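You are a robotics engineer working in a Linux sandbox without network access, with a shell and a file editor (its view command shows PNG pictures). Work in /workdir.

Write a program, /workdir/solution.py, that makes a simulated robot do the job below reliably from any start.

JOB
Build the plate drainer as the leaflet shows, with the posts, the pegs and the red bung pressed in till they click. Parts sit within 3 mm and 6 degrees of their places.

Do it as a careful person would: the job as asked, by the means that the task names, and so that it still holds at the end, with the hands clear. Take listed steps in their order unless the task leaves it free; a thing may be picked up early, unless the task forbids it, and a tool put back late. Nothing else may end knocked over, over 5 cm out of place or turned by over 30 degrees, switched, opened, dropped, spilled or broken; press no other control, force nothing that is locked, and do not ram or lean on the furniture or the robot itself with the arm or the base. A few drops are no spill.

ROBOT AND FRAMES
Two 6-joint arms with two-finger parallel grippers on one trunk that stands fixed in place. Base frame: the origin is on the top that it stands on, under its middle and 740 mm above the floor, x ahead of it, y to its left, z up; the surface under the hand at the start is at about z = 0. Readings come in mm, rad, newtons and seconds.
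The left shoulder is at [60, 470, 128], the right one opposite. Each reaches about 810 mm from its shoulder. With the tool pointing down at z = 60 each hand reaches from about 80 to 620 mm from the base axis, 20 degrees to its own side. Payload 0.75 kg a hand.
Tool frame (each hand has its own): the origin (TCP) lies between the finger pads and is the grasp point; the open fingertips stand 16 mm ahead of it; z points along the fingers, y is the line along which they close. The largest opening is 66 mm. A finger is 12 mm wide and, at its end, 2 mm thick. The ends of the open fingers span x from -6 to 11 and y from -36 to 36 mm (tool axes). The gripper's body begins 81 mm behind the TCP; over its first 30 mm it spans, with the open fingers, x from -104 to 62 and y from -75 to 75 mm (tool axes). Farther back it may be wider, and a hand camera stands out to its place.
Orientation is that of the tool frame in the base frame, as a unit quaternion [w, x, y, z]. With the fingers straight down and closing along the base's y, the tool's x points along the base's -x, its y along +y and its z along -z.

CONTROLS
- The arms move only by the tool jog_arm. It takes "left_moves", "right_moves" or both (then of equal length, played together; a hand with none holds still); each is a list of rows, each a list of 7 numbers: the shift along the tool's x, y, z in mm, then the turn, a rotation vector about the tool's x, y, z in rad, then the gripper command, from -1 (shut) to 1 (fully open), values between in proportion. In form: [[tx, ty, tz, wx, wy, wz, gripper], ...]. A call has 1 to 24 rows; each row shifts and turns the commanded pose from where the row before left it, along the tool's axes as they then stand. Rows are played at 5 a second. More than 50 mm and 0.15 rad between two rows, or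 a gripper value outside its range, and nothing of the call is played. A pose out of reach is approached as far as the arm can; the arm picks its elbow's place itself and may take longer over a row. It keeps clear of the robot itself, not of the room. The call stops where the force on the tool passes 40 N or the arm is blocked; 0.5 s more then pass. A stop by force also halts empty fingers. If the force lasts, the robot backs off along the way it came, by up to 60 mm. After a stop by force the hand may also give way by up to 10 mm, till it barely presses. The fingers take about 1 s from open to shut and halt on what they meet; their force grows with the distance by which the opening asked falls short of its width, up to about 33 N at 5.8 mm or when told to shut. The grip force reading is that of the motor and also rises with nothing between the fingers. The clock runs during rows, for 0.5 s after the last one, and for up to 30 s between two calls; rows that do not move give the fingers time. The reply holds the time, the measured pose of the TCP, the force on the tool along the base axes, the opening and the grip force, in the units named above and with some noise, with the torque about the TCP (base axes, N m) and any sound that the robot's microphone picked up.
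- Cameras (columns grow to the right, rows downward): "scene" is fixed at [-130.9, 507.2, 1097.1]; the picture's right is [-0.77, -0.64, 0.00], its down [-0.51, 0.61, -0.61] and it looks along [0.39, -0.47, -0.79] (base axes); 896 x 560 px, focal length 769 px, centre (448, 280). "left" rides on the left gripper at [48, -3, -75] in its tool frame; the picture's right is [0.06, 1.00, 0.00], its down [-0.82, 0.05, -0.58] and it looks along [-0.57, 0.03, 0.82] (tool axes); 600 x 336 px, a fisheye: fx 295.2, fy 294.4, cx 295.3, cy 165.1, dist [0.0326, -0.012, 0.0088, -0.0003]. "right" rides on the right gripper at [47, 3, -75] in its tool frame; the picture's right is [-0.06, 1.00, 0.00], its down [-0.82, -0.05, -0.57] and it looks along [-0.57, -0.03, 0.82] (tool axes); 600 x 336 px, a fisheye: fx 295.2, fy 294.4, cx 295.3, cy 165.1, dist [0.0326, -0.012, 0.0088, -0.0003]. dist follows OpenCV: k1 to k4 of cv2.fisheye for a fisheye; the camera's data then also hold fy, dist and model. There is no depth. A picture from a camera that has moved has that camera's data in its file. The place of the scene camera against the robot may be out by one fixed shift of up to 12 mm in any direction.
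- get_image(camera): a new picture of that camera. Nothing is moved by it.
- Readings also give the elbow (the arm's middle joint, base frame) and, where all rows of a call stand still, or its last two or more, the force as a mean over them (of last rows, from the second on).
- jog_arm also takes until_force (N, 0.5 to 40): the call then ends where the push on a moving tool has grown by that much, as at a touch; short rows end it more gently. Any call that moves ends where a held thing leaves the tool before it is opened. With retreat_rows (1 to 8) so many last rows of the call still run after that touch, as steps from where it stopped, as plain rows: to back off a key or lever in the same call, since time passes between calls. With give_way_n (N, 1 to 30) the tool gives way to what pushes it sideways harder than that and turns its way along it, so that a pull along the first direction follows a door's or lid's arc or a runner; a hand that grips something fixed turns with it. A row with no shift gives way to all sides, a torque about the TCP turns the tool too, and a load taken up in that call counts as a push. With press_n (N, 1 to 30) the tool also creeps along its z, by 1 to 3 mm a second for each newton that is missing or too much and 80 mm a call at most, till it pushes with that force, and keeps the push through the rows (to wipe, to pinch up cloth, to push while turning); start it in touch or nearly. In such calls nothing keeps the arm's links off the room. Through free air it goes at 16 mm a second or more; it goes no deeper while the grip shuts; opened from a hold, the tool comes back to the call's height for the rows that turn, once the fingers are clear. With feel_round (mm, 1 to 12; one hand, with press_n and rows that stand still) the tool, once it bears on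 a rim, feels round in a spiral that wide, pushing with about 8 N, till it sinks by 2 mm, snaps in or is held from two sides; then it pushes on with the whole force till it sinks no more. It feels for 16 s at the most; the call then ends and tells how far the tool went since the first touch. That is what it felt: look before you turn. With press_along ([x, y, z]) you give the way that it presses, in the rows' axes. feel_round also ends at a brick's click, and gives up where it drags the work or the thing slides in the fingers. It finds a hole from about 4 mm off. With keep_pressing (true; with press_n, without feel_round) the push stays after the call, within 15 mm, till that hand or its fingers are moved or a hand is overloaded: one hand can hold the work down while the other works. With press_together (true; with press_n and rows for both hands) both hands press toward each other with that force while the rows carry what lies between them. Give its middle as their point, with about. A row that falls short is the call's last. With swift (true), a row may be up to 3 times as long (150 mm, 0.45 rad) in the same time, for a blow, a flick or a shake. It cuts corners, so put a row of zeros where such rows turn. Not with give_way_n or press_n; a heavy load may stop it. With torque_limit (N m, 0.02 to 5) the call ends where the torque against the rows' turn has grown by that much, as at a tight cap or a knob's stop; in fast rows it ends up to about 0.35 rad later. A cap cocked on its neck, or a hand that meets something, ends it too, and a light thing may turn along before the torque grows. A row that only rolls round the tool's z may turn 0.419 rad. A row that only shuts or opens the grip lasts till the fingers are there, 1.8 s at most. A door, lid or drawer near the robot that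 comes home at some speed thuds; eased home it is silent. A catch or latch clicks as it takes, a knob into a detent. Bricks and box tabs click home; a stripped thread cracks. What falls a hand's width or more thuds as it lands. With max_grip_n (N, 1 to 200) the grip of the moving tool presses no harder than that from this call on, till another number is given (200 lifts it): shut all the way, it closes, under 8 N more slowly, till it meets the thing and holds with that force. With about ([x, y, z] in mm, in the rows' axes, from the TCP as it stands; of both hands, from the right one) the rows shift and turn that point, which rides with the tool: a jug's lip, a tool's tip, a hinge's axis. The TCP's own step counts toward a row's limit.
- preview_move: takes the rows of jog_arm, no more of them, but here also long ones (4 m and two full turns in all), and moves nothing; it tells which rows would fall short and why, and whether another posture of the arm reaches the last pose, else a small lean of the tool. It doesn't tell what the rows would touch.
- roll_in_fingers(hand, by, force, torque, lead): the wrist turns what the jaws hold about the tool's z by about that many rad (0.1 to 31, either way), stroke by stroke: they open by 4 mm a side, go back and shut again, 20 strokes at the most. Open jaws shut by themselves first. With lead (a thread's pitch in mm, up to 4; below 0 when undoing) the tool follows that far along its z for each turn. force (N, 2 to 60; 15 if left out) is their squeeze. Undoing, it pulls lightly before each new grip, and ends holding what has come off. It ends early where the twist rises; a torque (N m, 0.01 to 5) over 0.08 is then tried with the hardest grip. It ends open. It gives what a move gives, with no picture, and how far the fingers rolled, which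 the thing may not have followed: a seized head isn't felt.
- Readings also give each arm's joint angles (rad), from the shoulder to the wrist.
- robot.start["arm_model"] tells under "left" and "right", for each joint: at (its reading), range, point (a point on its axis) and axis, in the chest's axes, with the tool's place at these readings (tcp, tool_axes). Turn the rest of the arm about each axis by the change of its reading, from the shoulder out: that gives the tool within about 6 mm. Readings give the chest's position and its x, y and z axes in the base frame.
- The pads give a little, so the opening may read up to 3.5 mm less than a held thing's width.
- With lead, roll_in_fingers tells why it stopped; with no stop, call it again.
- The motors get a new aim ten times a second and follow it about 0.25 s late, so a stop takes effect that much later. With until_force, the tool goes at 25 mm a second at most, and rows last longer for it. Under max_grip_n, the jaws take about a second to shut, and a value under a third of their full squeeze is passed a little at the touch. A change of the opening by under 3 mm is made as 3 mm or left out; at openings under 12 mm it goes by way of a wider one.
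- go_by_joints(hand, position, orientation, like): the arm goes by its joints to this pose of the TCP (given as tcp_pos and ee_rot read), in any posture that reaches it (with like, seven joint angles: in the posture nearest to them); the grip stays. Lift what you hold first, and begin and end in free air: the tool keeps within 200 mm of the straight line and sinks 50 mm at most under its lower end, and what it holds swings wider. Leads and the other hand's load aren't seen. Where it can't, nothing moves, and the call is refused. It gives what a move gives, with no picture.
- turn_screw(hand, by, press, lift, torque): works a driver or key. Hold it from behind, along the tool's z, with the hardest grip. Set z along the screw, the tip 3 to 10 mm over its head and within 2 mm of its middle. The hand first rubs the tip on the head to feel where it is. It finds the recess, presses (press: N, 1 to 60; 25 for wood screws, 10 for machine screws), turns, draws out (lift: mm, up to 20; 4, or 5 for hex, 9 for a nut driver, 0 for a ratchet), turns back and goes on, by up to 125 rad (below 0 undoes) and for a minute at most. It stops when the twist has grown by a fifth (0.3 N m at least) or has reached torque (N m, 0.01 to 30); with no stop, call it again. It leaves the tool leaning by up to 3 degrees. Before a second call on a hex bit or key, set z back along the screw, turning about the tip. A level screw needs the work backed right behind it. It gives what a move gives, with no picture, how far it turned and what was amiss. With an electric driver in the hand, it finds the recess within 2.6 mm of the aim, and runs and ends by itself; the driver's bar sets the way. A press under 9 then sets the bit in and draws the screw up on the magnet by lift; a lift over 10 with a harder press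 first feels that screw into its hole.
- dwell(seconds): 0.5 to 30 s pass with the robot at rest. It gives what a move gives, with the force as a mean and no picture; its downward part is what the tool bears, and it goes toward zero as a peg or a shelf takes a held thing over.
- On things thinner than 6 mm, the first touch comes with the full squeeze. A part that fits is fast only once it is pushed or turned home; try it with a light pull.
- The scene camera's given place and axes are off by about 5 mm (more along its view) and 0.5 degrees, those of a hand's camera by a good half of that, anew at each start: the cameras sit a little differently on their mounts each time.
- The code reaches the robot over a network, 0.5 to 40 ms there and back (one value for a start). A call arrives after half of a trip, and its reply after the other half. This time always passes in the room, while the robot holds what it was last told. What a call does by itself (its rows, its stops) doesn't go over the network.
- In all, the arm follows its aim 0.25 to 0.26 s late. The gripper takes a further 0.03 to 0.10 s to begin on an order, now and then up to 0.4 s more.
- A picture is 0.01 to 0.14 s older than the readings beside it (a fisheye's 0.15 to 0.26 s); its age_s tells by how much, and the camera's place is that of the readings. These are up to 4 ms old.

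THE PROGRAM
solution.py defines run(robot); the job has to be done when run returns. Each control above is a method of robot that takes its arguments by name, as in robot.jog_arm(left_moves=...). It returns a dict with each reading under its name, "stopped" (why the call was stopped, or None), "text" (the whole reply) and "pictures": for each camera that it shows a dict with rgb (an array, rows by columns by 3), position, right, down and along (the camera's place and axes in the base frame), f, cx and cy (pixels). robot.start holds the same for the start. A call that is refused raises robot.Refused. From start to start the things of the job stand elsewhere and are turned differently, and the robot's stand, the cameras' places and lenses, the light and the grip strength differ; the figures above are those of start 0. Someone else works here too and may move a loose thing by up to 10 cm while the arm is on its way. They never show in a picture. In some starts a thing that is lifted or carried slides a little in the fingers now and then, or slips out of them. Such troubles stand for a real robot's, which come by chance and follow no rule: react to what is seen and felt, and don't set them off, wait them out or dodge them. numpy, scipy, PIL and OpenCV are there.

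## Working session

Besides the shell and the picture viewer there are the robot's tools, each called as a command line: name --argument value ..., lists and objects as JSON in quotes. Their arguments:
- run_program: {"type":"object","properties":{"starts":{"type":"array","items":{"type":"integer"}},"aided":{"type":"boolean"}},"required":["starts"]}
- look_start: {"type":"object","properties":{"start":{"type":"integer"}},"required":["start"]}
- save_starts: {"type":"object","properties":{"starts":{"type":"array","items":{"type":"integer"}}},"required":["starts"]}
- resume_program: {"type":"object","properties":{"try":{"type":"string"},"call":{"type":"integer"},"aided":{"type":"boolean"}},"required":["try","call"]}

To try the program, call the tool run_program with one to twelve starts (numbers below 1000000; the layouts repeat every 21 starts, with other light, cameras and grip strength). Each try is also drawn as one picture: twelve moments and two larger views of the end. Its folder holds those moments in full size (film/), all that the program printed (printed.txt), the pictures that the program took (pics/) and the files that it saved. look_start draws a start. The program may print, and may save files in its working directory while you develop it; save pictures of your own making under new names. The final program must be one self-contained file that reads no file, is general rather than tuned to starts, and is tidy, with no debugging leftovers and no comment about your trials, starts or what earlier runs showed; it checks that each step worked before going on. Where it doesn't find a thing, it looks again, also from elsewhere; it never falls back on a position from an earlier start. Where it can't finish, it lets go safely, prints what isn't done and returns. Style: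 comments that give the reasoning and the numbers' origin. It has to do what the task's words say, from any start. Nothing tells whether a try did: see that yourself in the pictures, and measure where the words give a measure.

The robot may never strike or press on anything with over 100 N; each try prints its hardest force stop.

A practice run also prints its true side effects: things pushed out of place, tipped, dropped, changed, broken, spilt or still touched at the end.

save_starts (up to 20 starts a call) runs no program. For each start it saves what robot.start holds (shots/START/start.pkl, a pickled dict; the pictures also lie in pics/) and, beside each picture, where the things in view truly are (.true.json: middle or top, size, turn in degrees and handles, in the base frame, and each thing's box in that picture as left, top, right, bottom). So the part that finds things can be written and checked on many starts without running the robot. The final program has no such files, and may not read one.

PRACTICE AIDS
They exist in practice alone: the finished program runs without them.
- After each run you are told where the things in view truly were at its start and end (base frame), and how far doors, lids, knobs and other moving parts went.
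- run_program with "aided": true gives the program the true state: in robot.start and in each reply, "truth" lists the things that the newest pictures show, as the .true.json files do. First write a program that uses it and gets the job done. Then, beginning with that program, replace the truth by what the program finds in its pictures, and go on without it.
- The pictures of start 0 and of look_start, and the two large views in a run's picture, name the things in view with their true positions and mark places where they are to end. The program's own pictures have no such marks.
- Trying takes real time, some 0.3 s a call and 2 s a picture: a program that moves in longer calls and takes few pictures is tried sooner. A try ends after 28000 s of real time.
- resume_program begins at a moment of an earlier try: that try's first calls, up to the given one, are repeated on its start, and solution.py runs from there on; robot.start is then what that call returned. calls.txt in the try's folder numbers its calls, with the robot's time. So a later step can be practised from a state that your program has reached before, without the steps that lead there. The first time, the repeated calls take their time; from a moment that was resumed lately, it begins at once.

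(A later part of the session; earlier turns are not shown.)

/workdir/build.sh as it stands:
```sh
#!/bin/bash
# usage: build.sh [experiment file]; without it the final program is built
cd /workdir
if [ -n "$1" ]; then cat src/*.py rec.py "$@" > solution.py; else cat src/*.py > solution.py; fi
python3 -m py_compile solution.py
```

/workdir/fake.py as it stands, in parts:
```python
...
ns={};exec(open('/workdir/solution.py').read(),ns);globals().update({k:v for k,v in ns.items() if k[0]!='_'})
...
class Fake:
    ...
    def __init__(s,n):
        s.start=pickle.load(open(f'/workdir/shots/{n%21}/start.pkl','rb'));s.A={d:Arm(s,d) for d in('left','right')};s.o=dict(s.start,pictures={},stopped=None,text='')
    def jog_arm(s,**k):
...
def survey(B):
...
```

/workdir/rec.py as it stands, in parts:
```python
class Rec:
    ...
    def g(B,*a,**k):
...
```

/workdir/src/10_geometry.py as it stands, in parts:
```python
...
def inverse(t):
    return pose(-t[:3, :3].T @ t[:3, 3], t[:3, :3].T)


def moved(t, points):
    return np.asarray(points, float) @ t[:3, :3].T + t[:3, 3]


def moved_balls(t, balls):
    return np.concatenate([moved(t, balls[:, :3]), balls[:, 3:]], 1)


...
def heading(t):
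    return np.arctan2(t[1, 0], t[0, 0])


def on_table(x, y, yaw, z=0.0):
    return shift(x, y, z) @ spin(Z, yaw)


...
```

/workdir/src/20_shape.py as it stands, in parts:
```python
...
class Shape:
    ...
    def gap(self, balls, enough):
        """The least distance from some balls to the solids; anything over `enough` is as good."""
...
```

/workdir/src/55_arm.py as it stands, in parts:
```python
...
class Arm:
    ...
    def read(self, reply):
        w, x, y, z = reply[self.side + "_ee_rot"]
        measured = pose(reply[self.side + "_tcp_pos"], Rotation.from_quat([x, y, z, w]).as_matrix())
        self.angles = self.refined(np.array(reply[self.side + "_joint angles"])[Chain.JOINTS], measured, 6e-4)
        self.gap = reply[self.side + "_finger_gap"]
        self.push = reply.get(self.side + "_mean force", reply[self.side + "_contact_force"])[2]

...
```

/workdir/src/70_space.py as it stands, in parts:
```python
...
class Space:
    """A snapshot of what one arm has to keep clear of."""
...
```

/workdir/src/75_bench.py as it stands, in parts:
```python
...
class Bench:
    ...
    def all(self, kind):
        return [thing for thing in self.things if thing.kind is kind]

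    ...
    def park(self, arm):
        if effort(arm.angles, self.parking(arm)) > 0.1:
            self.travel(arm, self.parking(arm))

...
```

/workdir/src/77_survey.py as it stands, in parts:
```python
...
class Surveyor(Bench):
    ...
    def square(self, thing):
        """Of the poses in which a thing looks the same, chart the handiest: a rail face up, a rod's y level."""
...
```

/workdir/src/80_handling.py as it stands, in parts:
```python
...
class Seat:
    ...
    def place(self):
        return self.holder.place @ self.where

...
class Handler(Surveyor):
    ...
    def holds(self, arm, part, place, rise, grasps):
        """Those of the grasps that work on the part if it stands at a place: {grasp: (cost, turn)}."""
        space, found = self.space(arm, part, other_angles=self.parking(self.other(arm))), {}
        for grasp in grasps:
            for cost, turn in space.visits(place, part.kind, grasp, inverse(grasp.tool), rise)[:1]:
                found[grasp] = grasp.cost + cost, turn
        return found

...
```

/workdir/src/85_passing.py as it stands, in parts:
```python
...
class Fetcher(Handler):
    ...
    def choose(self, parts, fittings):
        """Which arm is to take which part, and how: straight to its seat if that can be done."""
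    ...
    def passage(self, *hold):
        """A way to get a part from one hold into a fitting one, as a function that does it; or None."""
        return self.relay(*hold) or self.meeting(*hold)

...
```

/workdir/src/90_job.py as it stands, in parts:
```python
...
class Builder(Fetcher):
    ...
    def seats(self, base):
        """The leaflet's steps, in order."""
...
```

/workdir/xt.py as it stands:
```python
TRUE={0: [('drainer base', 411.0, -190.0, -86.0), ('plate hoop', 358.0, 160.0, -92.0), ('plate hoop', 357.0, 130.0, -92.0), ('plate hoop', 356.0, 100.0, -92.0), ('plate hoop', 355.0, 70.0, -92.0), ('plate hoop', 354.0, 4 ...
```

```bash
cd /workdir; grep -n -A12 "^FOUND long rail" runs/019_start3/trace.txt | grep "\] r\|\] l" | head; grep -n -A12 "^FOUND short rail" runs/019_start4/trace.txt | grep "\] r\|\] l" | head; grep -B8 "^DROP long" runs/019_start3/trace.txt | grep "\] r\|\] l"
```

```text
450-   [332] r long rail n=119 s=0.73 [-0.8  0.3  0.4] [ 0.7  0.  -0.2] 
455-   [343] l base n=344 s=0.64 [ 1.  -0.9 -0.3] [-0.1 -0.  -0.1] 
456-   [344] r base n=415 s=0.83 [0.6 0.  0. ] [-0.1 -0.  -0.1] 
457-   [343] l long rail n=228 s=0.64 [ 0.1 -0.4  0. ] [ 0.4  0.1 -0.1] 
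458-   [344] r long rail n=108 s=0.76 [ 0.1 -0.1  0.4] [ 0.5 -0.  -0. ] 
553-   [485] l short rail n=95 s=0.60 [-0.3  1.3  1.6] [-0.3 -1.3 -0. ] 
558-   [499] r base n=287 s=0.72 [ 1.4 -1.   0.1] [-0.  -0.1 -0. ] 
559-   [500] l base n=491 s=0.68 [ 1.  -0.4  0.4] [-0.  0.  0.] 
560-   [499] r short rail n=155 s=0.63 [-0.8 -0.3  0.4] [-0.2  1.5  0.4] 
561-   [500] l short rail n=52 s=0.58 [-0.9 -0.   0.9] [-0.2  1.6  0.4] 
632-   [571] r short rail n=102 s=0.71 [ 0.9 -0.1  2.8] [ 0.  -1.1 -0. ] 
637-   [582] l base n=93 s=0.52 [-0.8  0.6 -0.1] [ 0. -0. -0.] 
638-   [583] r base n=582 s=0.78 [-0.9  0.6  0.3] [-0.1  0.1  0. ] 
639-   [582] l short rail n=171 s=0.57 [ 0.2 -0.6  0.2] [ 0.2  0.2 -0.1] 
640-   [583] r short rail n=91 s=0.71 [ 0.2 -0.1  0.8] [ 0.1 -0.  -0.1] 
   [302] r long rail n=120 s=0.75 [-1.2 -0.1  0.3] [ 0.   0.1 -0.2] 
```

```bash
cd /workdir; python3 ov.py w=900 d=0 c=0,0,600,200 runs/019_start3 302 332 343 344
```

```text
(no output)
```

View /workdir/v/a.png

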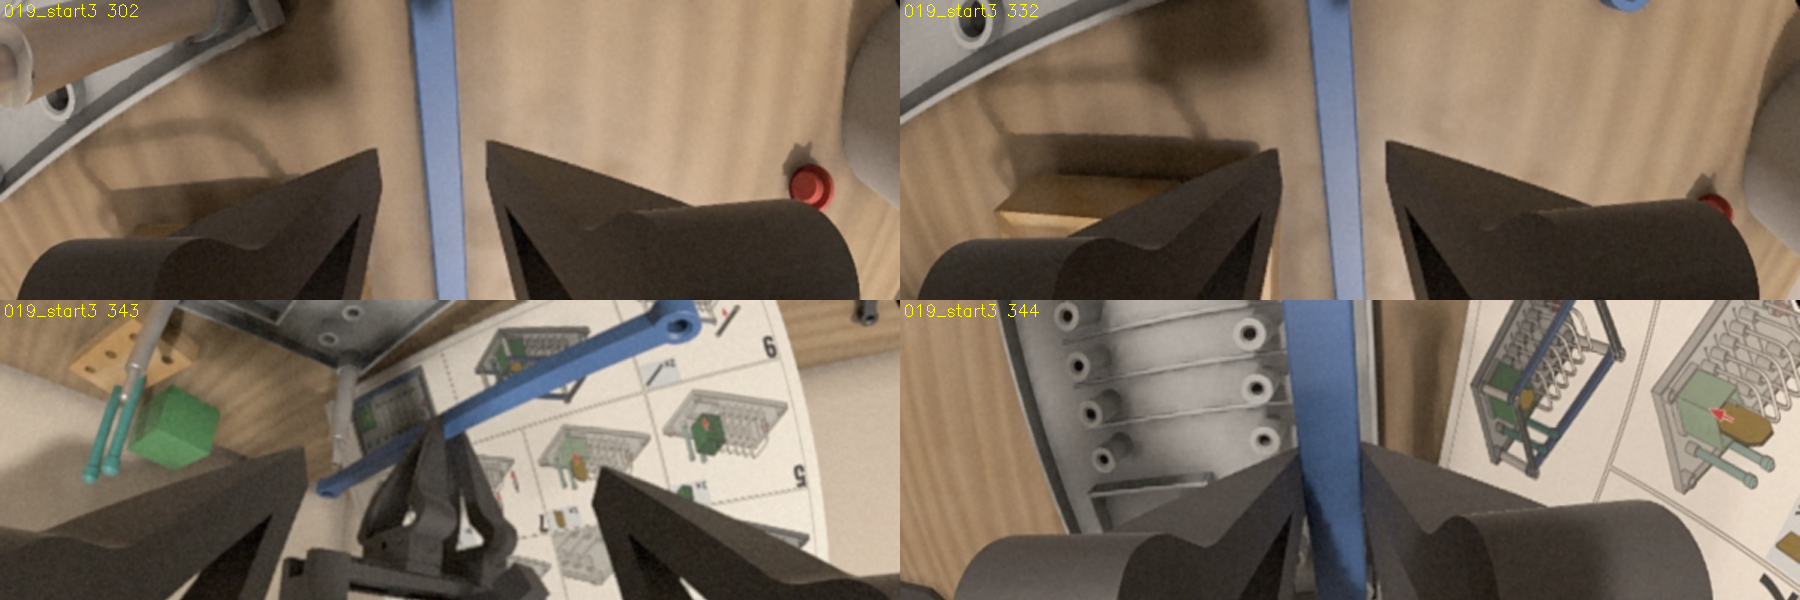

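```bash
cd /workdir; cat > t26.py <<'EOF'
"""t26.py kind-index.. : planner coverage for fallen parts"""
import sys,os
args=sys.argv[1:];sys.argv=['x','quick']
src=open('/workdir/fake.py').read().split("if __name__=='__main__':")[0];exec(src)
os.makedirs('/tmp/t26_%d'%os.getpid());os.chdir('/tmp/t26_%d'%os.getpid());ns['note']=lambda *a:None;ns['snap']=lambda *a:None
def setup(k,layout):
    global n;n=layout;B=Builder(ns['Rec'](Fake(n)));base=B.survey();S=list(B.seats(base))
    for s in S[:k]:
        p=[p for p in B.all(s.kind) if p not in B.fitted][0];p.holder,p.seat=s.holder,s.where;B.fitted.append(p)
    for a in B.arms:B.park(a)
    return B,S[k]
def scatter(B,part,r,far,rest=None):
    c=part.place[:2,3].copy();h=heading(part.place);part.holder=None;part.taken=True
    sp=Space(B.right,[t for t in B.things if t is not part],None)
    for i in range(999):
        j=r.integers(len(part.kind.rests)) if rest is None else rest;rail='rail' in part.kind.name
        p=on_table(*(c+r.normal(size=2)*far),h+r.normal()*.25 if rail else r.uniform(-np.pi,np.pi))@part.kind.rests[j]
        b=moved_balls(p,part.kind.shape.balls)
        if all(t.kind.shape.gap(moved_balls(inverse(t.place),b),1)>.5 for t in B.things if t is not part) and b[:,0].min()>0:part.seat=p;return j
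def plan(B,part,seat):
    F={a:B.holds(a,part,seat.place,seat.depth+B.CLEAR,seat.kind.grasps) for a in B.arms}
    try:arm,_,g,turn=B.choose([part],F)
    except Trouble:return 'REACH'
    if g in F[arm]:return 'direct'
    p=B.passage(arm,part,g,inverse(g.tool),F)
    return 'NOPASS' if p is None else p.func.__name__
if __name__=='__main__':
  import collections
  for a in args:
    k,far,rest,cnt=(a.split(',')+[None]*3)[:4];k=int(k);far=float(far or 40);rest=int(rest) if rest else None;C=collections.Counter();t0=time.time()
    for i in range(int(cnt or 21)):
        r=np.random.default_rng(i);B,seat=setup(k,i%21);parts=[p for p in B.all(seat.kind) if p not in B.fitted];part=parts[r.integers(len(parts))]
        j=scatter(B,part,r,far,rest);B.square(part);o=plan(B,part,seat);C[j,o]+=1
        if o.isupper():print('  ',seat.kind.name,i,'rest',j,o,moved(part.place,part.kind.shape.middle).round(),'z',part.place[:3,2].round(1),'x',part.place[:3,0].round(1),flush=True)
    print(seat.kind.name,sorted(C.items()),round(time.time()-t0),flush=True)
EOF
./build.sh none.py; (python3 t26.py 15,25,0,42 17,25,0,42 17,25,1 0,60,2 > /tmp/a.txt &  python3 t26.py 9,40,0 9,40,1 9,40,2 9,40,3 > /tmp/b.txt; wait); cat /tmp/a.txt /tmp/b.txt
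```

```text
Traceback (most recent call last):
  File "/workdir/t26.py", line 32, in <module>
    r=np.random.default_rng(i);B,seat=setup(k,i%21);parts=[p for p in B.all(seat.kind) if p not in B.fitted];part=parts[r.integers(len(parts))]
                                      ~~~~~^^^^^^^^
  File "/workdir/t26.py", line 7, in setup
    global n;n=layout;B=Builder(ns['Rec'](Fake(n)));base=B.survey();S=list(B.seats(base))
                                          ~~~~^^^
  File "<string>", line 8, in __init__
FileNotFoundError: [Errno 2] No such file or directory: '/workdir/shots/20/start.pkl'
Traceback (most recent call last):
  File "/workdir/t26.py", line 32, in <module>
    r=np.random.default_rng(i);B,seat=setup(k,i%21);parts=[p for p in B.all(seat.kind) if p not in B.fitted];part=parts[r.integers(len(parts))]
                                      ~~~~~^^^^^^^^
  File "/workdir/t26.py", line 7, in setup
    global n;n=layout;B=Builder(ns['Rec'](Fake(n)));base=B.survey();S=list(B.seats(base))
                                          ~~~~^^^
  File "<string>", line 8, in __init__
FileNotFoundError: [Errno 2] No such file or directory: '/workdir/shots/20/start.pkl'
```

```bash
cd /workdir; ls shots; sed -i "s#shots/{n%21}/#shots/{n%21%20}/#" fake.py; python3 -c "
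exec(open('xt.py').read());print(sorted(TRUE))" 2>&1 | tail -2; (python3 t26.py 15,25,0,42 17,25,0,42 17,25,1 0,60,2 > /tmp/a.txt &  python3 t26.py 9,40,0 9,40,1 9,40,2 9,40,3 > /tmp/b.txt; wait); cat /tmp/a.txt /tmp/b.txt
```

```text
0
1
10
11
12
13
14
15
16
17
18
19
2
3
4
5
6
7
8
9
[0, 1, 2, 3, 4, 5, 6, 7, 8, 9, 10, 11, 12, 13, 14, 15, 16, 17, 18, 19]Traceback (most recent call last):
  File "/workdir/t26.py", line 32, in <module>
    r=np.random.default_rng(i);B,seat=setup(k,i%21);parts=[p for p in B.all(seat.kind) if p not in B.fitted];part=parts[r.integers(len(parts))]
                                      ~~~~~^^^^^^^^
  File "/workdir/t26.py", line 7, in setup
    global n;n=layout;B=Builder(ns['Rec'](Fake(n)));base=B.survey();S=list(B.seats(base))
                                                         ~~~~~~~~^^
  File "<string>", line 38, in survey
KeyError: 20
Traceback (most recent call last):
  File "/workdir/t26.py", line 32, in <module>
    r=np.random.default_rng(i);B,seat=setup(k,i%21);parts=[p for p in B.all(seat.kind) if p not in B.fitted];part=parts[r.integers(len(parts))]
                                      ~~~~~^^^^^^^^
  File "/workdir/t26.py", line 7, in setup
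    global n;n=layout;B=Builder(ns['Rec'](Fake(n)));base=B.survey();S=list(B.seats(base))
                                                         ~~~~~~~~^^
  File "<string>", line 38, in survey
KeyError: 20
```

save_starts --starts '[20]'

```text
shots/20: start.pkl, pics/000_scene.true.json, pics/000_right.true.json, pics/000_left.true.json
```

```bash
cd /workdir; cat xt.py | head -20
```

```text
TRUE={0: [('drainer base', 411.0, -190.0, -86.0), ('plate hoop', 358.0, 160.0, -92.0), ('plate hoop', 357.0, 130.0, -92.0), ('plate hoop', 356.0, 100.0, -92.0), ('plate hoop', 355.0, 70.0, -92.0), ('plate hoop', 354.0, 40.0, -92.0), ('plate hoop', 353.0, 10.0, -92.0), ('spoon caddy', 456.0, -456.0, -56.0), ('caddy divider', 359.0, 190.0, -2.0), ('long rail', 153.0, -71.0, 76.0), ('short rail', 383.0, 251.0, -6.0), ('long rail', 226.0, -340.0, -90.0), ('short rail', 476.0, 90.0, -91.0), ('drain bung', 625.0, 110.0, -159.0), ('corner post', 279.0, -411.0, -65.0), ('corner post', 298.0, -452.0, -65.0)], 1: [('drainer base', 404.0, -223.0, -90.0), ('plate hoop', 401.0, 131.0, -110.0), ('plate hoop', 391.0, 103.0, -110.0), ('plate hoop', 381.0, 75.0, -110.0), ('plate hoop', 370.0, 47.0, -110.0), ('plate hoop', 360.0, 19.0, -110.0), ('plate hoop', 350.0, -10.0, -110.0), ('spoon caddy', 451.0, -516.0, -106.0), ('caddy divider', 411.0, 160.0, -20.0), ('long rail', 135.0, -191.0, 56.0), ('short rail', 248.0, 49.0, -95.0), ('long rail', 316.0, -603.0, -9.0), ('short rail', 500.0, 77.0, -88.0), ('drain bung', 575.0, 170.0, -70.0), ('corner post', 206.0, -451.0, -57.0), ('corner post', 230.0, -489.0, -57.0)], 2: [('drainer base', 410.0, -184.0, -90.0), ('plate hoop', 342.0, 186.0, -84.0), ('plate hoop', 345.0, 156.0, -84.0), ('plate hoop', 348.0, 126.0, -84.0), ('plate hoop', 351.0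, 96.0, -84.0), ('plate hoop', 354.0, 66.0, -84.0), ('plate hoop', 357.0, 36.0, -84.0), ('spoon caddy', 457.0, -514.0, 180.0), ('caddy divider', 339.0, 216.0, 6.0), ('long rail', 228.0, 126.0, 98.0), ('short rail', 440.0, 156.0, -89.0), ('long rail', 208.0, -228.0, 79.0), ('short rail', 495.0, 173.0, -85.0), ('drain bung', 117.0, -61.0, -78.0), ('corner post', 260.0, -424.0, -95.0), ('corner post', 256.0, -469.0, -95.0)], 3: [('drainer base', 397.0, -180.0, -81.0), ('plate hoop', 344.0, 192.0, -97.0), ('plate hoop', 340.0, 162.0, -97.0), ('plate hoop', 337.0, 133.0, -97.0), ('plate hoop', 333.0, 103.0, -97.0), ('plate hoop', 329.0, 73.0, -97.0), ('plate hoop', 326.0, 43.0, -97.0), ('spoon caddy', 468.0, -448.0, -99.0), ('caddy divider', 348.0, 222.0, -7.0), ('long rail', 230.0, -6.0, -95.0), ('short rail', 127.0, 226.0, -143.0), ('long rail', 107.0, -179.0, 73.0), ('short rail', 588.0, 134.0, -175.0), ('drain bung', 166.0, 5.0, -39.0), ('corner post', 334.0, -396.0, -110.0), ('corner post', 319.0, -439.0, -110.0)], 4: [('drainer base', 409.0, -158.0, -93.0), ('plate hoop', 289.0, 186.0, -82.0), ('plate hoop', 293.0, 156.0, -82.0), ('plate hoop', 297.0, 126.0, -82.0), ('plate hoop', 301.0, 97.0, -82.0), ('plate hoop', 305.0, 67.0, -82.0), ('plate hoop', 309.0, 37.0, -82.0), ('spoon caddy', 429.0, -413.0, -14.0), ('caddy divider', 285.0, 216.0, 8.0), ('long rail', 161.0, -245.0, -103.0), ('short rail', 446.0, 134.0, -91.0), ('long rail', 366.0, -535.0, -2.0), ('short rail', 631.0, 123.0, 28.0), ('drain bung', 162.0, 39.0, 54.0), ('corner post', 281.0, -358.0, -91.0), ('corner post', 280.0, -403.0, -91.0)], 5: [('drainer base', 372.0, -153.0, -94.0), ('plate hoop', 331.0, 218.0, -93.0), ('plate hoop', 330.0, 188.0, -93.0), ('plate hoop', 329.0, 158.0, -93.0), ('plate hoop',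 327.0, 128.0, -93.0), ('plate hoop', 326.0, 98.0, -93.0), ('plate hoop', 324.0, 68.0, -93.0), ('spoon caddy', 424.0, -416.0, -160.0), ('caddy divider', 333.0, 248.0, -3.0), ('long rail', 226.0, -10.0, -90.0), ('short rail', 441.0, 225.0, 86.0), ('long rail', 72.0, -224.0, -143.0), ('short rail', 525.0, 147.0, -83.0), ('drain bung', 103.0, -38.0, -173.0), ('corner post', 264.0, -413.0, -118.0), ('corner post', 243.0, -453.0, -118.0)], 6: [('drainer base', 399.0, -177.0, -88.0), ('plate hoop', 344.0, 173.0, -66.0), ('plate hoop', 356.0, 146.0, -66.0), ('plate hoop', 368.0, 119.0, -66.0), ('plate hoop', 380.0, 91.0, -66.0), ('plate hoop', 392.0, 64.0, -66.0), ('plate hoop', 405.0, 36.0, -66.0), ('spoon caddy', 566.0, -482.0, 74.0), ('caddy divider', 332.0, 201.0, 24.0), ('long rail', 233.0, -36.0, -87.0), ('short rail', 98.0, 221.0, -19.0), ('long rail', 130.0, -222.0, 103.0), ('short rail', 608.0, 153.0, 118.0), ('drain bung', 156.0, 37.0, 52.0), ('corner post', 213.0, -304.0, -91.0), ('corner post', 212.0, -349.0, -91.0)], 7: [('drainer base', 410.0, -186.0, -87.0), ('plate hoop', 321.0, 191.0, -93.0), ('plate hoop', 320.0, 161.0, -93.0), ('plate hoop', 318.0, 131.0, -93.0), ('plate hoop', 316.0, 101.0, -93.0), ('plate hoop', 315.0, 71.0, -93.0), ('plate hoop', 313.0, 41.0, -93.0), ('spoon caddy', 501.0, -505.0, -174.0), ('caddy divider', 323.0, 221.0, -3.0), ('long rail', 160.0, 106.0, 88.0), ('short rail', 425.0, 143.0, 86.0), ('long rail', 121.0, -232.0, 89.0), ('short rail', 501.0, 153.0, -74.0), ('drain bung', 235.0, -39.0, 2.0), ('corner post', 343.0, -414.0, -93.0), ('corner post', 341.0, -459.0, -93.0)], 8: [('drainer base', 385.0, -185.0, -83.0), ('plate hoop', 326.0, 167.0, -90.0), ('plate hoop', 326.0, 137.0, -90.0), ('plate hoop', 326.0, 107.0, -90.0), ('plate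 hoop', 326.0, 77.0, -90.0), ('plate hoop', 327.0, 47.0, -90.0), ('plate hoop', 327.0, 17.0, -90.0), ('spoon caddy', 511.0, -493.0, -101.0), ('caddy divider', 326.0, 197.0, 0.0), ('long rail', 155.0, 148.0, 79.0), ('short rail', 482.0, 164.0, -116.0), ('long rail', 106.0, -190.0, 118.0), ('short rail', 610.0, 167.0, 106.0), ('drain bung', 252.0, 269.0, 165.0), ('corner post', 197.0, -381.0, -91.0), ('corner post', 196.0, -426.0, -91.0)], 9: [('drainer base', 398.0, -172.0, -97.0), ('plate hoop', 324.0, 186.0, -106.0), ('plate hoop', 316.0, 157.0, -106.0), ('plate hoop', 307.0, 129.0, -106.0), ('plate hoop', 299.0, 100.0, -106.0), ('plate hoop', 290.0, 71.0, -106.0), ('plate hoop', 282.0, 42.0, -106.0), ('spoon caddy', 550.0, -492.0, 77.0), ('caddy divider', 332.0, 215.0, -16.0), ('long rail', 146.0, -11.0, -81.0), ('short rail', 427.0, 168.0, -95.0), ('long rail', 229.0, -231.0, -90.0), ('short rail', 600.0, 150.0, 67.0), ('drain bung', 235.0, 333.0, -41.0), ('corner post', 291.0, -433.0, -82.0), ('corner post', 297.0, -478.0, -82.0)], 10: [('drainer base', 378.0, -186.0, -92.0), ('plate hoop', 284.0, 157.0, -89.0), ('plate hoop', 285.0, 127.0, -89.0), ('plate hoop', 285.0, 97.0, -89.0), ('plate hoop', 286.0, 67.0, -89.0), ('plate hoop', 286.0, 37.0, -89.0), ('plate hoop', 286.0, 7.0, -89.0), ('spoon caddy', 505.0, -480.0, -145.0), ('caddy divider', 284.0, 187.0, 1.0), ('long rail', 99.0, 36.0, -82.0), ('short rail', 556.0, 183.0, -174.0), ('long rail', 122.0, -261.0, -39.0), ('short rail', 514.0, -82.0, 91.0), ('drain bung', 573.0, 237.0, 173.0), ('corner post', 328.0, -385.0, -93.0), ('corner post', 325.0, -430.0, -93.0)], 11: [('drainer base', 386.0, -181.0, -89.0), ('plate hoop', 225.0, 185.0, -75.0), ('plate hoop', 232.0, 156.0, -75.0), ('plate hoop', 240.0, 127.0,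 -75.0), ('plate hoop', 247.0, 98.0, -75.0), ('plate hoop', 255.0, 69.0, -75.0), ('plate hoop', 262.0, 40.0, -75.0), ('spoon caddy', 504.0, -497.0, -41.0), ('caddy divider', 217.0, 214.0, 15.0), ('long rail', 122.0, -205.0, 66.0), ('short rail', 146.0, 294.0, 12.0), ('long rail', 247.0, -337.0, -89.0), ('short rail', 455.0, 180.0, 75.0), ('drain bung', 369.0, 52.0, -137.0), ('corner post', 307.0, -433.0, -85.0), ('corner post', 311.0, -478.0, -85.0)], 12: [('drainer base', 368.0, -169.0, -89.0), ('plate hoop', 328.0, 175.0, -87.0), ('plate hoop', 330.0, 145.0, -87.0), ('plate hoop', 332.0, 115.0, -87.0), ('plate hoop', 334.0, 85.0, -87.0), ('plate hoop', 335.0, 55.0, -87.0), ('plate hoop', 337.0, 25.0, -87.0), ('spoon caddy', 388.0, -457.0, 131.0), ('caddy divider', 327.0, 205.0, 3.0), ('long rail', 237.0, -53.0, -91.0), ('short rail', 433.0, 108.0, -98.0), ('long rail', 87.0, -214.0, -105.0), ('short rail', 504.0, 17.0, 86.0), ('drain bung', 227.0, 145.0, -133.0), ('corner post', 255.0, -402.0, -106.0), ('corner post', 242.0, -445.0, -106.0)], 13: [('drainer base', 398.0, -159.0, -83.0), ('plate hoop', 313.0, 199.0, -90.0), ('plate hoop', 313.0, 169.0, -90.0), ('plate hoop', 313.0, 139.0, -90.0), ('plate hoop', 312.0, 109.0, -90.0), ('plate hoop', 312.0, 79.0, -90.0), ('plate hoop', 312.0, 49.0, -90.0), ('spoon caddy', 475.0, -406.0, -172.0), ('caddy divider', 313.0, 229.0, 0.0), ('long rail', 186.0, 33.0, 78.0), ('short rail', 461.0, 116.0, -92.0), ('long rail', 205.0, -325.0, -96.0), ('short rail', 602.0, 137.0, -12.0), ('drain bung', 402.0, 116.0, -135.0), ('corner post', 292.0, -368.0, -99.0), ('corner post', 285.0, -412.0, -99.0)], 14: [('drainer base', 419.0, -181.0, -92.0), ('plate hoop', 333.0, 195.0, -89.0), ('plate hoop', 333.0, 165.0, -89.0), ('plate hoop', 334.0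, 135.0, -89.0), ('plate hoop', 335.0, 105.0, -89.0), ('plate hoop', 336.0, 75.0, -89.0), ('plate hoop', 336.0, 45.0, -89.0), ('spoon caddy', 509.0, -481.0, -71.0), ('caddy divider', 332.0, 225.0, 1.0), ('long rail', 166.0, -92.0, -114.0), ('short rail', 455.0, 87.0, -90.0), ('long rail', 181.0, -388.0, -89.0), ('short rail', 539.0, 151.0, -112.0), ('drain bung', 147.0, 142.0, 5.0), ('corner post', 366.0, -428.0, -127.0), ('corner post', 339.0, -463.0, -127.0)], 15: [('drainer base', 413.0, -154.0, -89.0), ('plate hoop', 261.0, 210.0, -82.0), ('plate hoop', 265.0, 180.0, -82.0), ('plate hoop', 270.0, 150.0, -82.0), ('plate hoop', 274.0, 120.0, -82.0), ('plate hoop', 278.0, 91.0, -82.0), ('plate hoop', 282.0, 61.0, -82.0), ('spoon caddy', 320.0, -539.0, -100.0), ('caddy divider', 257.0, 239.0, 8.0), ('long rail', 112.0, 180.0, -67.0), ('short rail', 492.0, 145.0, 91.0), ('long rail', 191.0, -329.0, 83.0), ('short rail', 619.0, 168.0, 93.0), ('drain bung', 395.0, 144.0, 163.0), ('corner post', 372.0, -348.0, -87.0), ('corner post', 374.0, -393.0, -87.0)], 16: [('drainer base', 393.0, -195.0, -93.0), ('plate hoop', 356.0, 181.0, -92.0), ('plate hoop', 355.0, 151.0, -92.0), ('plate hoop', 353.0, 121.0, -92.0), ('plate hoop', 352.0, 91.0, -92.0), ('plate hoop', 351.0, 61.0, -92.0), ('plate hoop', 350.0, 31.0, -92.0), ('spoon caddy', 531.0, -538.0, -114.0), ('caddy divider', 357.0, 211.0, -2.0), ('long rail', 199.0, -5.0, -84.0), ('short rail', 448.0, 236.0, 94.0), ('long rail', 121.0, -195.0, 100.0), ('short rail', 629.0, 145.0, 39.0), ('drain bung', 234.0, 179.0, 42.0), ('corner post', 303.0, -429.0, -89.0), ('corner post', 304.0, -474.0, -89.0)], 17: [('drainer base', 371.0, -162.0, -92.0), ('plate hoop', 316.0, 196.0, -88.0), ('plate hoop', 317.0, 166.0, -88.0), ('plate hoop',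 318.0, 136.0, -88.0), ('plate hoop', 319.0, 106.0, -88.0), ('plate hoop', 320.0, 76.0, -88.0), ('plate hoop', 321.0, 46.0, -88.0), ('spoon caddy', 458.0, -428.0, -87.0), ('caddy divider', 315.0, 226.0, 2.0), ('long rail', 113.0, -245.0, 107.0), ('short rail', 450.0, 157.0, -87.0), ('long rail', 217.0, -372.0, -97.0), ('short rail', 642.0, 155.0, 144.0), ('drain bung', 167.0, 114.0, -1.0), ('corner post', 282.0, -365.0, -86.0), ('corner post', 286.0, -410.0, -86.0)], 18: [('drainer base', 387.0, -252.0, -89.0), ('plate hoop', 317.0, 111.0, -90.0), ('plate hoop', 317.0, 81.0, -90.0), ('plate hoop', 317.0, 51.0, -90.0), ('plate hoop', 317.0, 21.0, -90.0), ('plate hoop', 316.0, -9.0, -90.0), ('plate hoop', 316.0, -39.0, -90.0), ('spoon caddy', 393.0, -543.0, -15.0), ('caddy divider', 318.0, 141.0, 0.0), ('long rail', 212.0, -164.0, -83.0), ('short rail', 436.0, 66.0, -106.0), ('long rail', 76.0, -253.0, 124.0), ('short rail', 531.0, 92.0, 111.0), ('drain bung', 201.0, 108.0, -51.0), ('corner post', 207.0, -502.0, -53.0), ('corner post', 234.0, -538.0, -53.0)], 19: [('drainer base', 409.0, -186.0, -84.0), ('plate hoop', 320.0, 204.0, -91.0), ('plate hoop', 320.0, 174.0, -91.0), ('plate hoop', 319.0, 144.0, -91.0), ('plate hoop', 319.0, 114.0, -91.0), ('plate hoop', 318.0, 84.0, -91.0), ('plate hoop', 318.0, 54.0, -91.0), ('spoon caddy', 462.0, -416.0, 120.0), ('caddy divider', 321.0, 234.0, -1.0), ('long rail', 143.0, -108.0, -89.0), ('short rail', 614.0, 184.0, -71.0), ('long rail', 216.0, -303.0, -87.0), ('short rail', 537.0, 148.0, -95.0), ('drain bung', 450.0, 94.0, -154.0), ('corner post', 276.0, -382.0, -89.0), ('corner post', 277.0, -427.0, -89.0)]}
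```

```bash
cd /workdir && ls && wc -l src/* && cat build.sh && cat t26.py
```

```text
__pycache__
an1.py
an10.py
an11.py
an12.py
an2.py
an3.py
an4.py
an5.py
an6.py
an7.py
an8.py
an9.py
b0.pkl
b1.pkl
b2.pkl
build.sh
drop.py
ds.py
dv.py
e.py
e1.py
e2.py
e3.py
ed.py
fake.py
fr.pkl
geo.py
hs.py
hz.py
jl.py
k0.pkl
kin0.py
lay.py
lg.py
lib0.py
lw.py
m1.py
m2.py
m3.py
m4.py
m5.py
mdl.py
mont.py
none.py
old
ov.py
pics
plan.py
pm.py
prep.py
prof.py
rec.py
rp.py
rq.py
runs
shots
skip.py
solution.py
src
st.py
start0
t1.py
t10.py
t11.py
t12.py
t13.py
t2.py
t20.py
t21.py
t22.py
t23.py
t24.py
t25.py
t26.py
t3.py
t4.py
t5.py
t6.py
t7.py
t8.py
t9.py
tr.py
v
views.pkl
x0.py
x1.py
x2.py
x3.py
x3b.py
xt.py
    16 src/00_head.py
   101 src/10_geometry.py
   195 src/20_shape.py
   218 src/30_photo.py
   105 src/32_match.py
    40 src/35_hand.py
   279 src/40_parts.py
   334 src/55_arm.py
   116 src/60_chart.py
   138 src/70_space.py
   113 src/75_bench.py
   268 src/77_survey.py
   361 src/80_handling.py
   149 src/85_passing.py
    95 src/90_job.py
  2528 total
#!/bin/bash
# usage: build.sh [experiment file]; without it the final program is built
cd /workdir
if [ -n "$1" ]; then cat src/*.py rec.py "$@" > solution.py; else cat src/*.py > solution.py; fi
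python3 -m py_compile solution.py
"""t26.py kind-index.. : planner coverage for fallen parts"""
import sys,os
args=sys.argv[1:];sys.argv=['x','quick']
src=open('/workdir/fake.py').read().split("if __name__=='__main__':")[0];exec(src)
os.makedirs('/tmp/t26_%d'%os.getpid());os.chdir('/tmp/t26_%d'%os.getpid());ns['note']=lambda *a:None;ns['snap']=lambda *a:None
def setup(k,layout):
    global n;n=layout;B=Builder(ns['Rec'](Fake(n)));base=B.survey();S=list(B.seats(base))
    for s in S[:k]:
        p=[p for p in B.all(s.kind) if p not in B.fitted][0];p.holder,p.seat=s.holder,s.where;B.fitted.append(p)
    for a in B.arms:B.park(a)
    return B,S[k]
def scatter(B,part,r,far,rest=None):
    c=part.place[:2,3].copy();h=heading(part.place);part.holder=None;part.taken=True
    sp=Space(B.right,[t for t in B.things if t is not part],None)
    for i in range(999):
        j=r.integers(len(part.kind.rests)) if rest is None else rest;rail='rail' in part.kind.name
        p=on_table(*(c+r.normal(size=2)*far),h+r.normal()*.25 if rail else r.uniform(-np.pi,np.pi))@part.kind.rests[j]
        b=moved_balls(p,part.kind.shape.balls)
        if all(t.kind.shape.gap(moved_balls(inverse(t.place),b),1)>.5 for t in B.things if t is not part) and b[:,0].min()>0:part.seat=p;return j
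def plan(B,part,seat):
    F={a:B.holds(a,part,seat.place,seat.depth+B.CLEAR,seat.kind.grasps) for a in B.arms}
    try:arm,_,g,turn=B.choose([part],F)
    except Trouble:return 'REACH'
    if g in F[arm]:return 'direct'
    p=B.passage(arm,part,g,inverse(g.tool),F)
    return 'NOPASS' if p is None else p.func.__name__
if __name__=='__main__':
  import collections
  for a in args:
    k,far,rest,cnt=(a.split(',')+[None]*3)[:4];k=int(k);far=float(far or 40);rest=int(rest) if rest else None;C=collections.Counter();t0=time.time()
    for i in range(int(cnt or 21)):
        r=np.random.default_rng(i);B,seat=setup(k,i%21);parts=[p for p in B.all(seat.kind) if p not in B.fitted];part=parts[r.integers(len(parts))]
        j=scatter(B,part,r,far,rest);B.square(part);o=plan(B,part,seat);C[j,o]+=1
        if o.isupper():print('  ',seat.kind.name,i,'rest',j,o,moved(part.place,part.kind.shape.middle).round(),'z',part.place[:3,2].round(1),'x',part.place[:3,0].round(1),flush=True)
    print(seat.kind.name,sorted(C.items()),round(time.time()-t0),flush=True)
```

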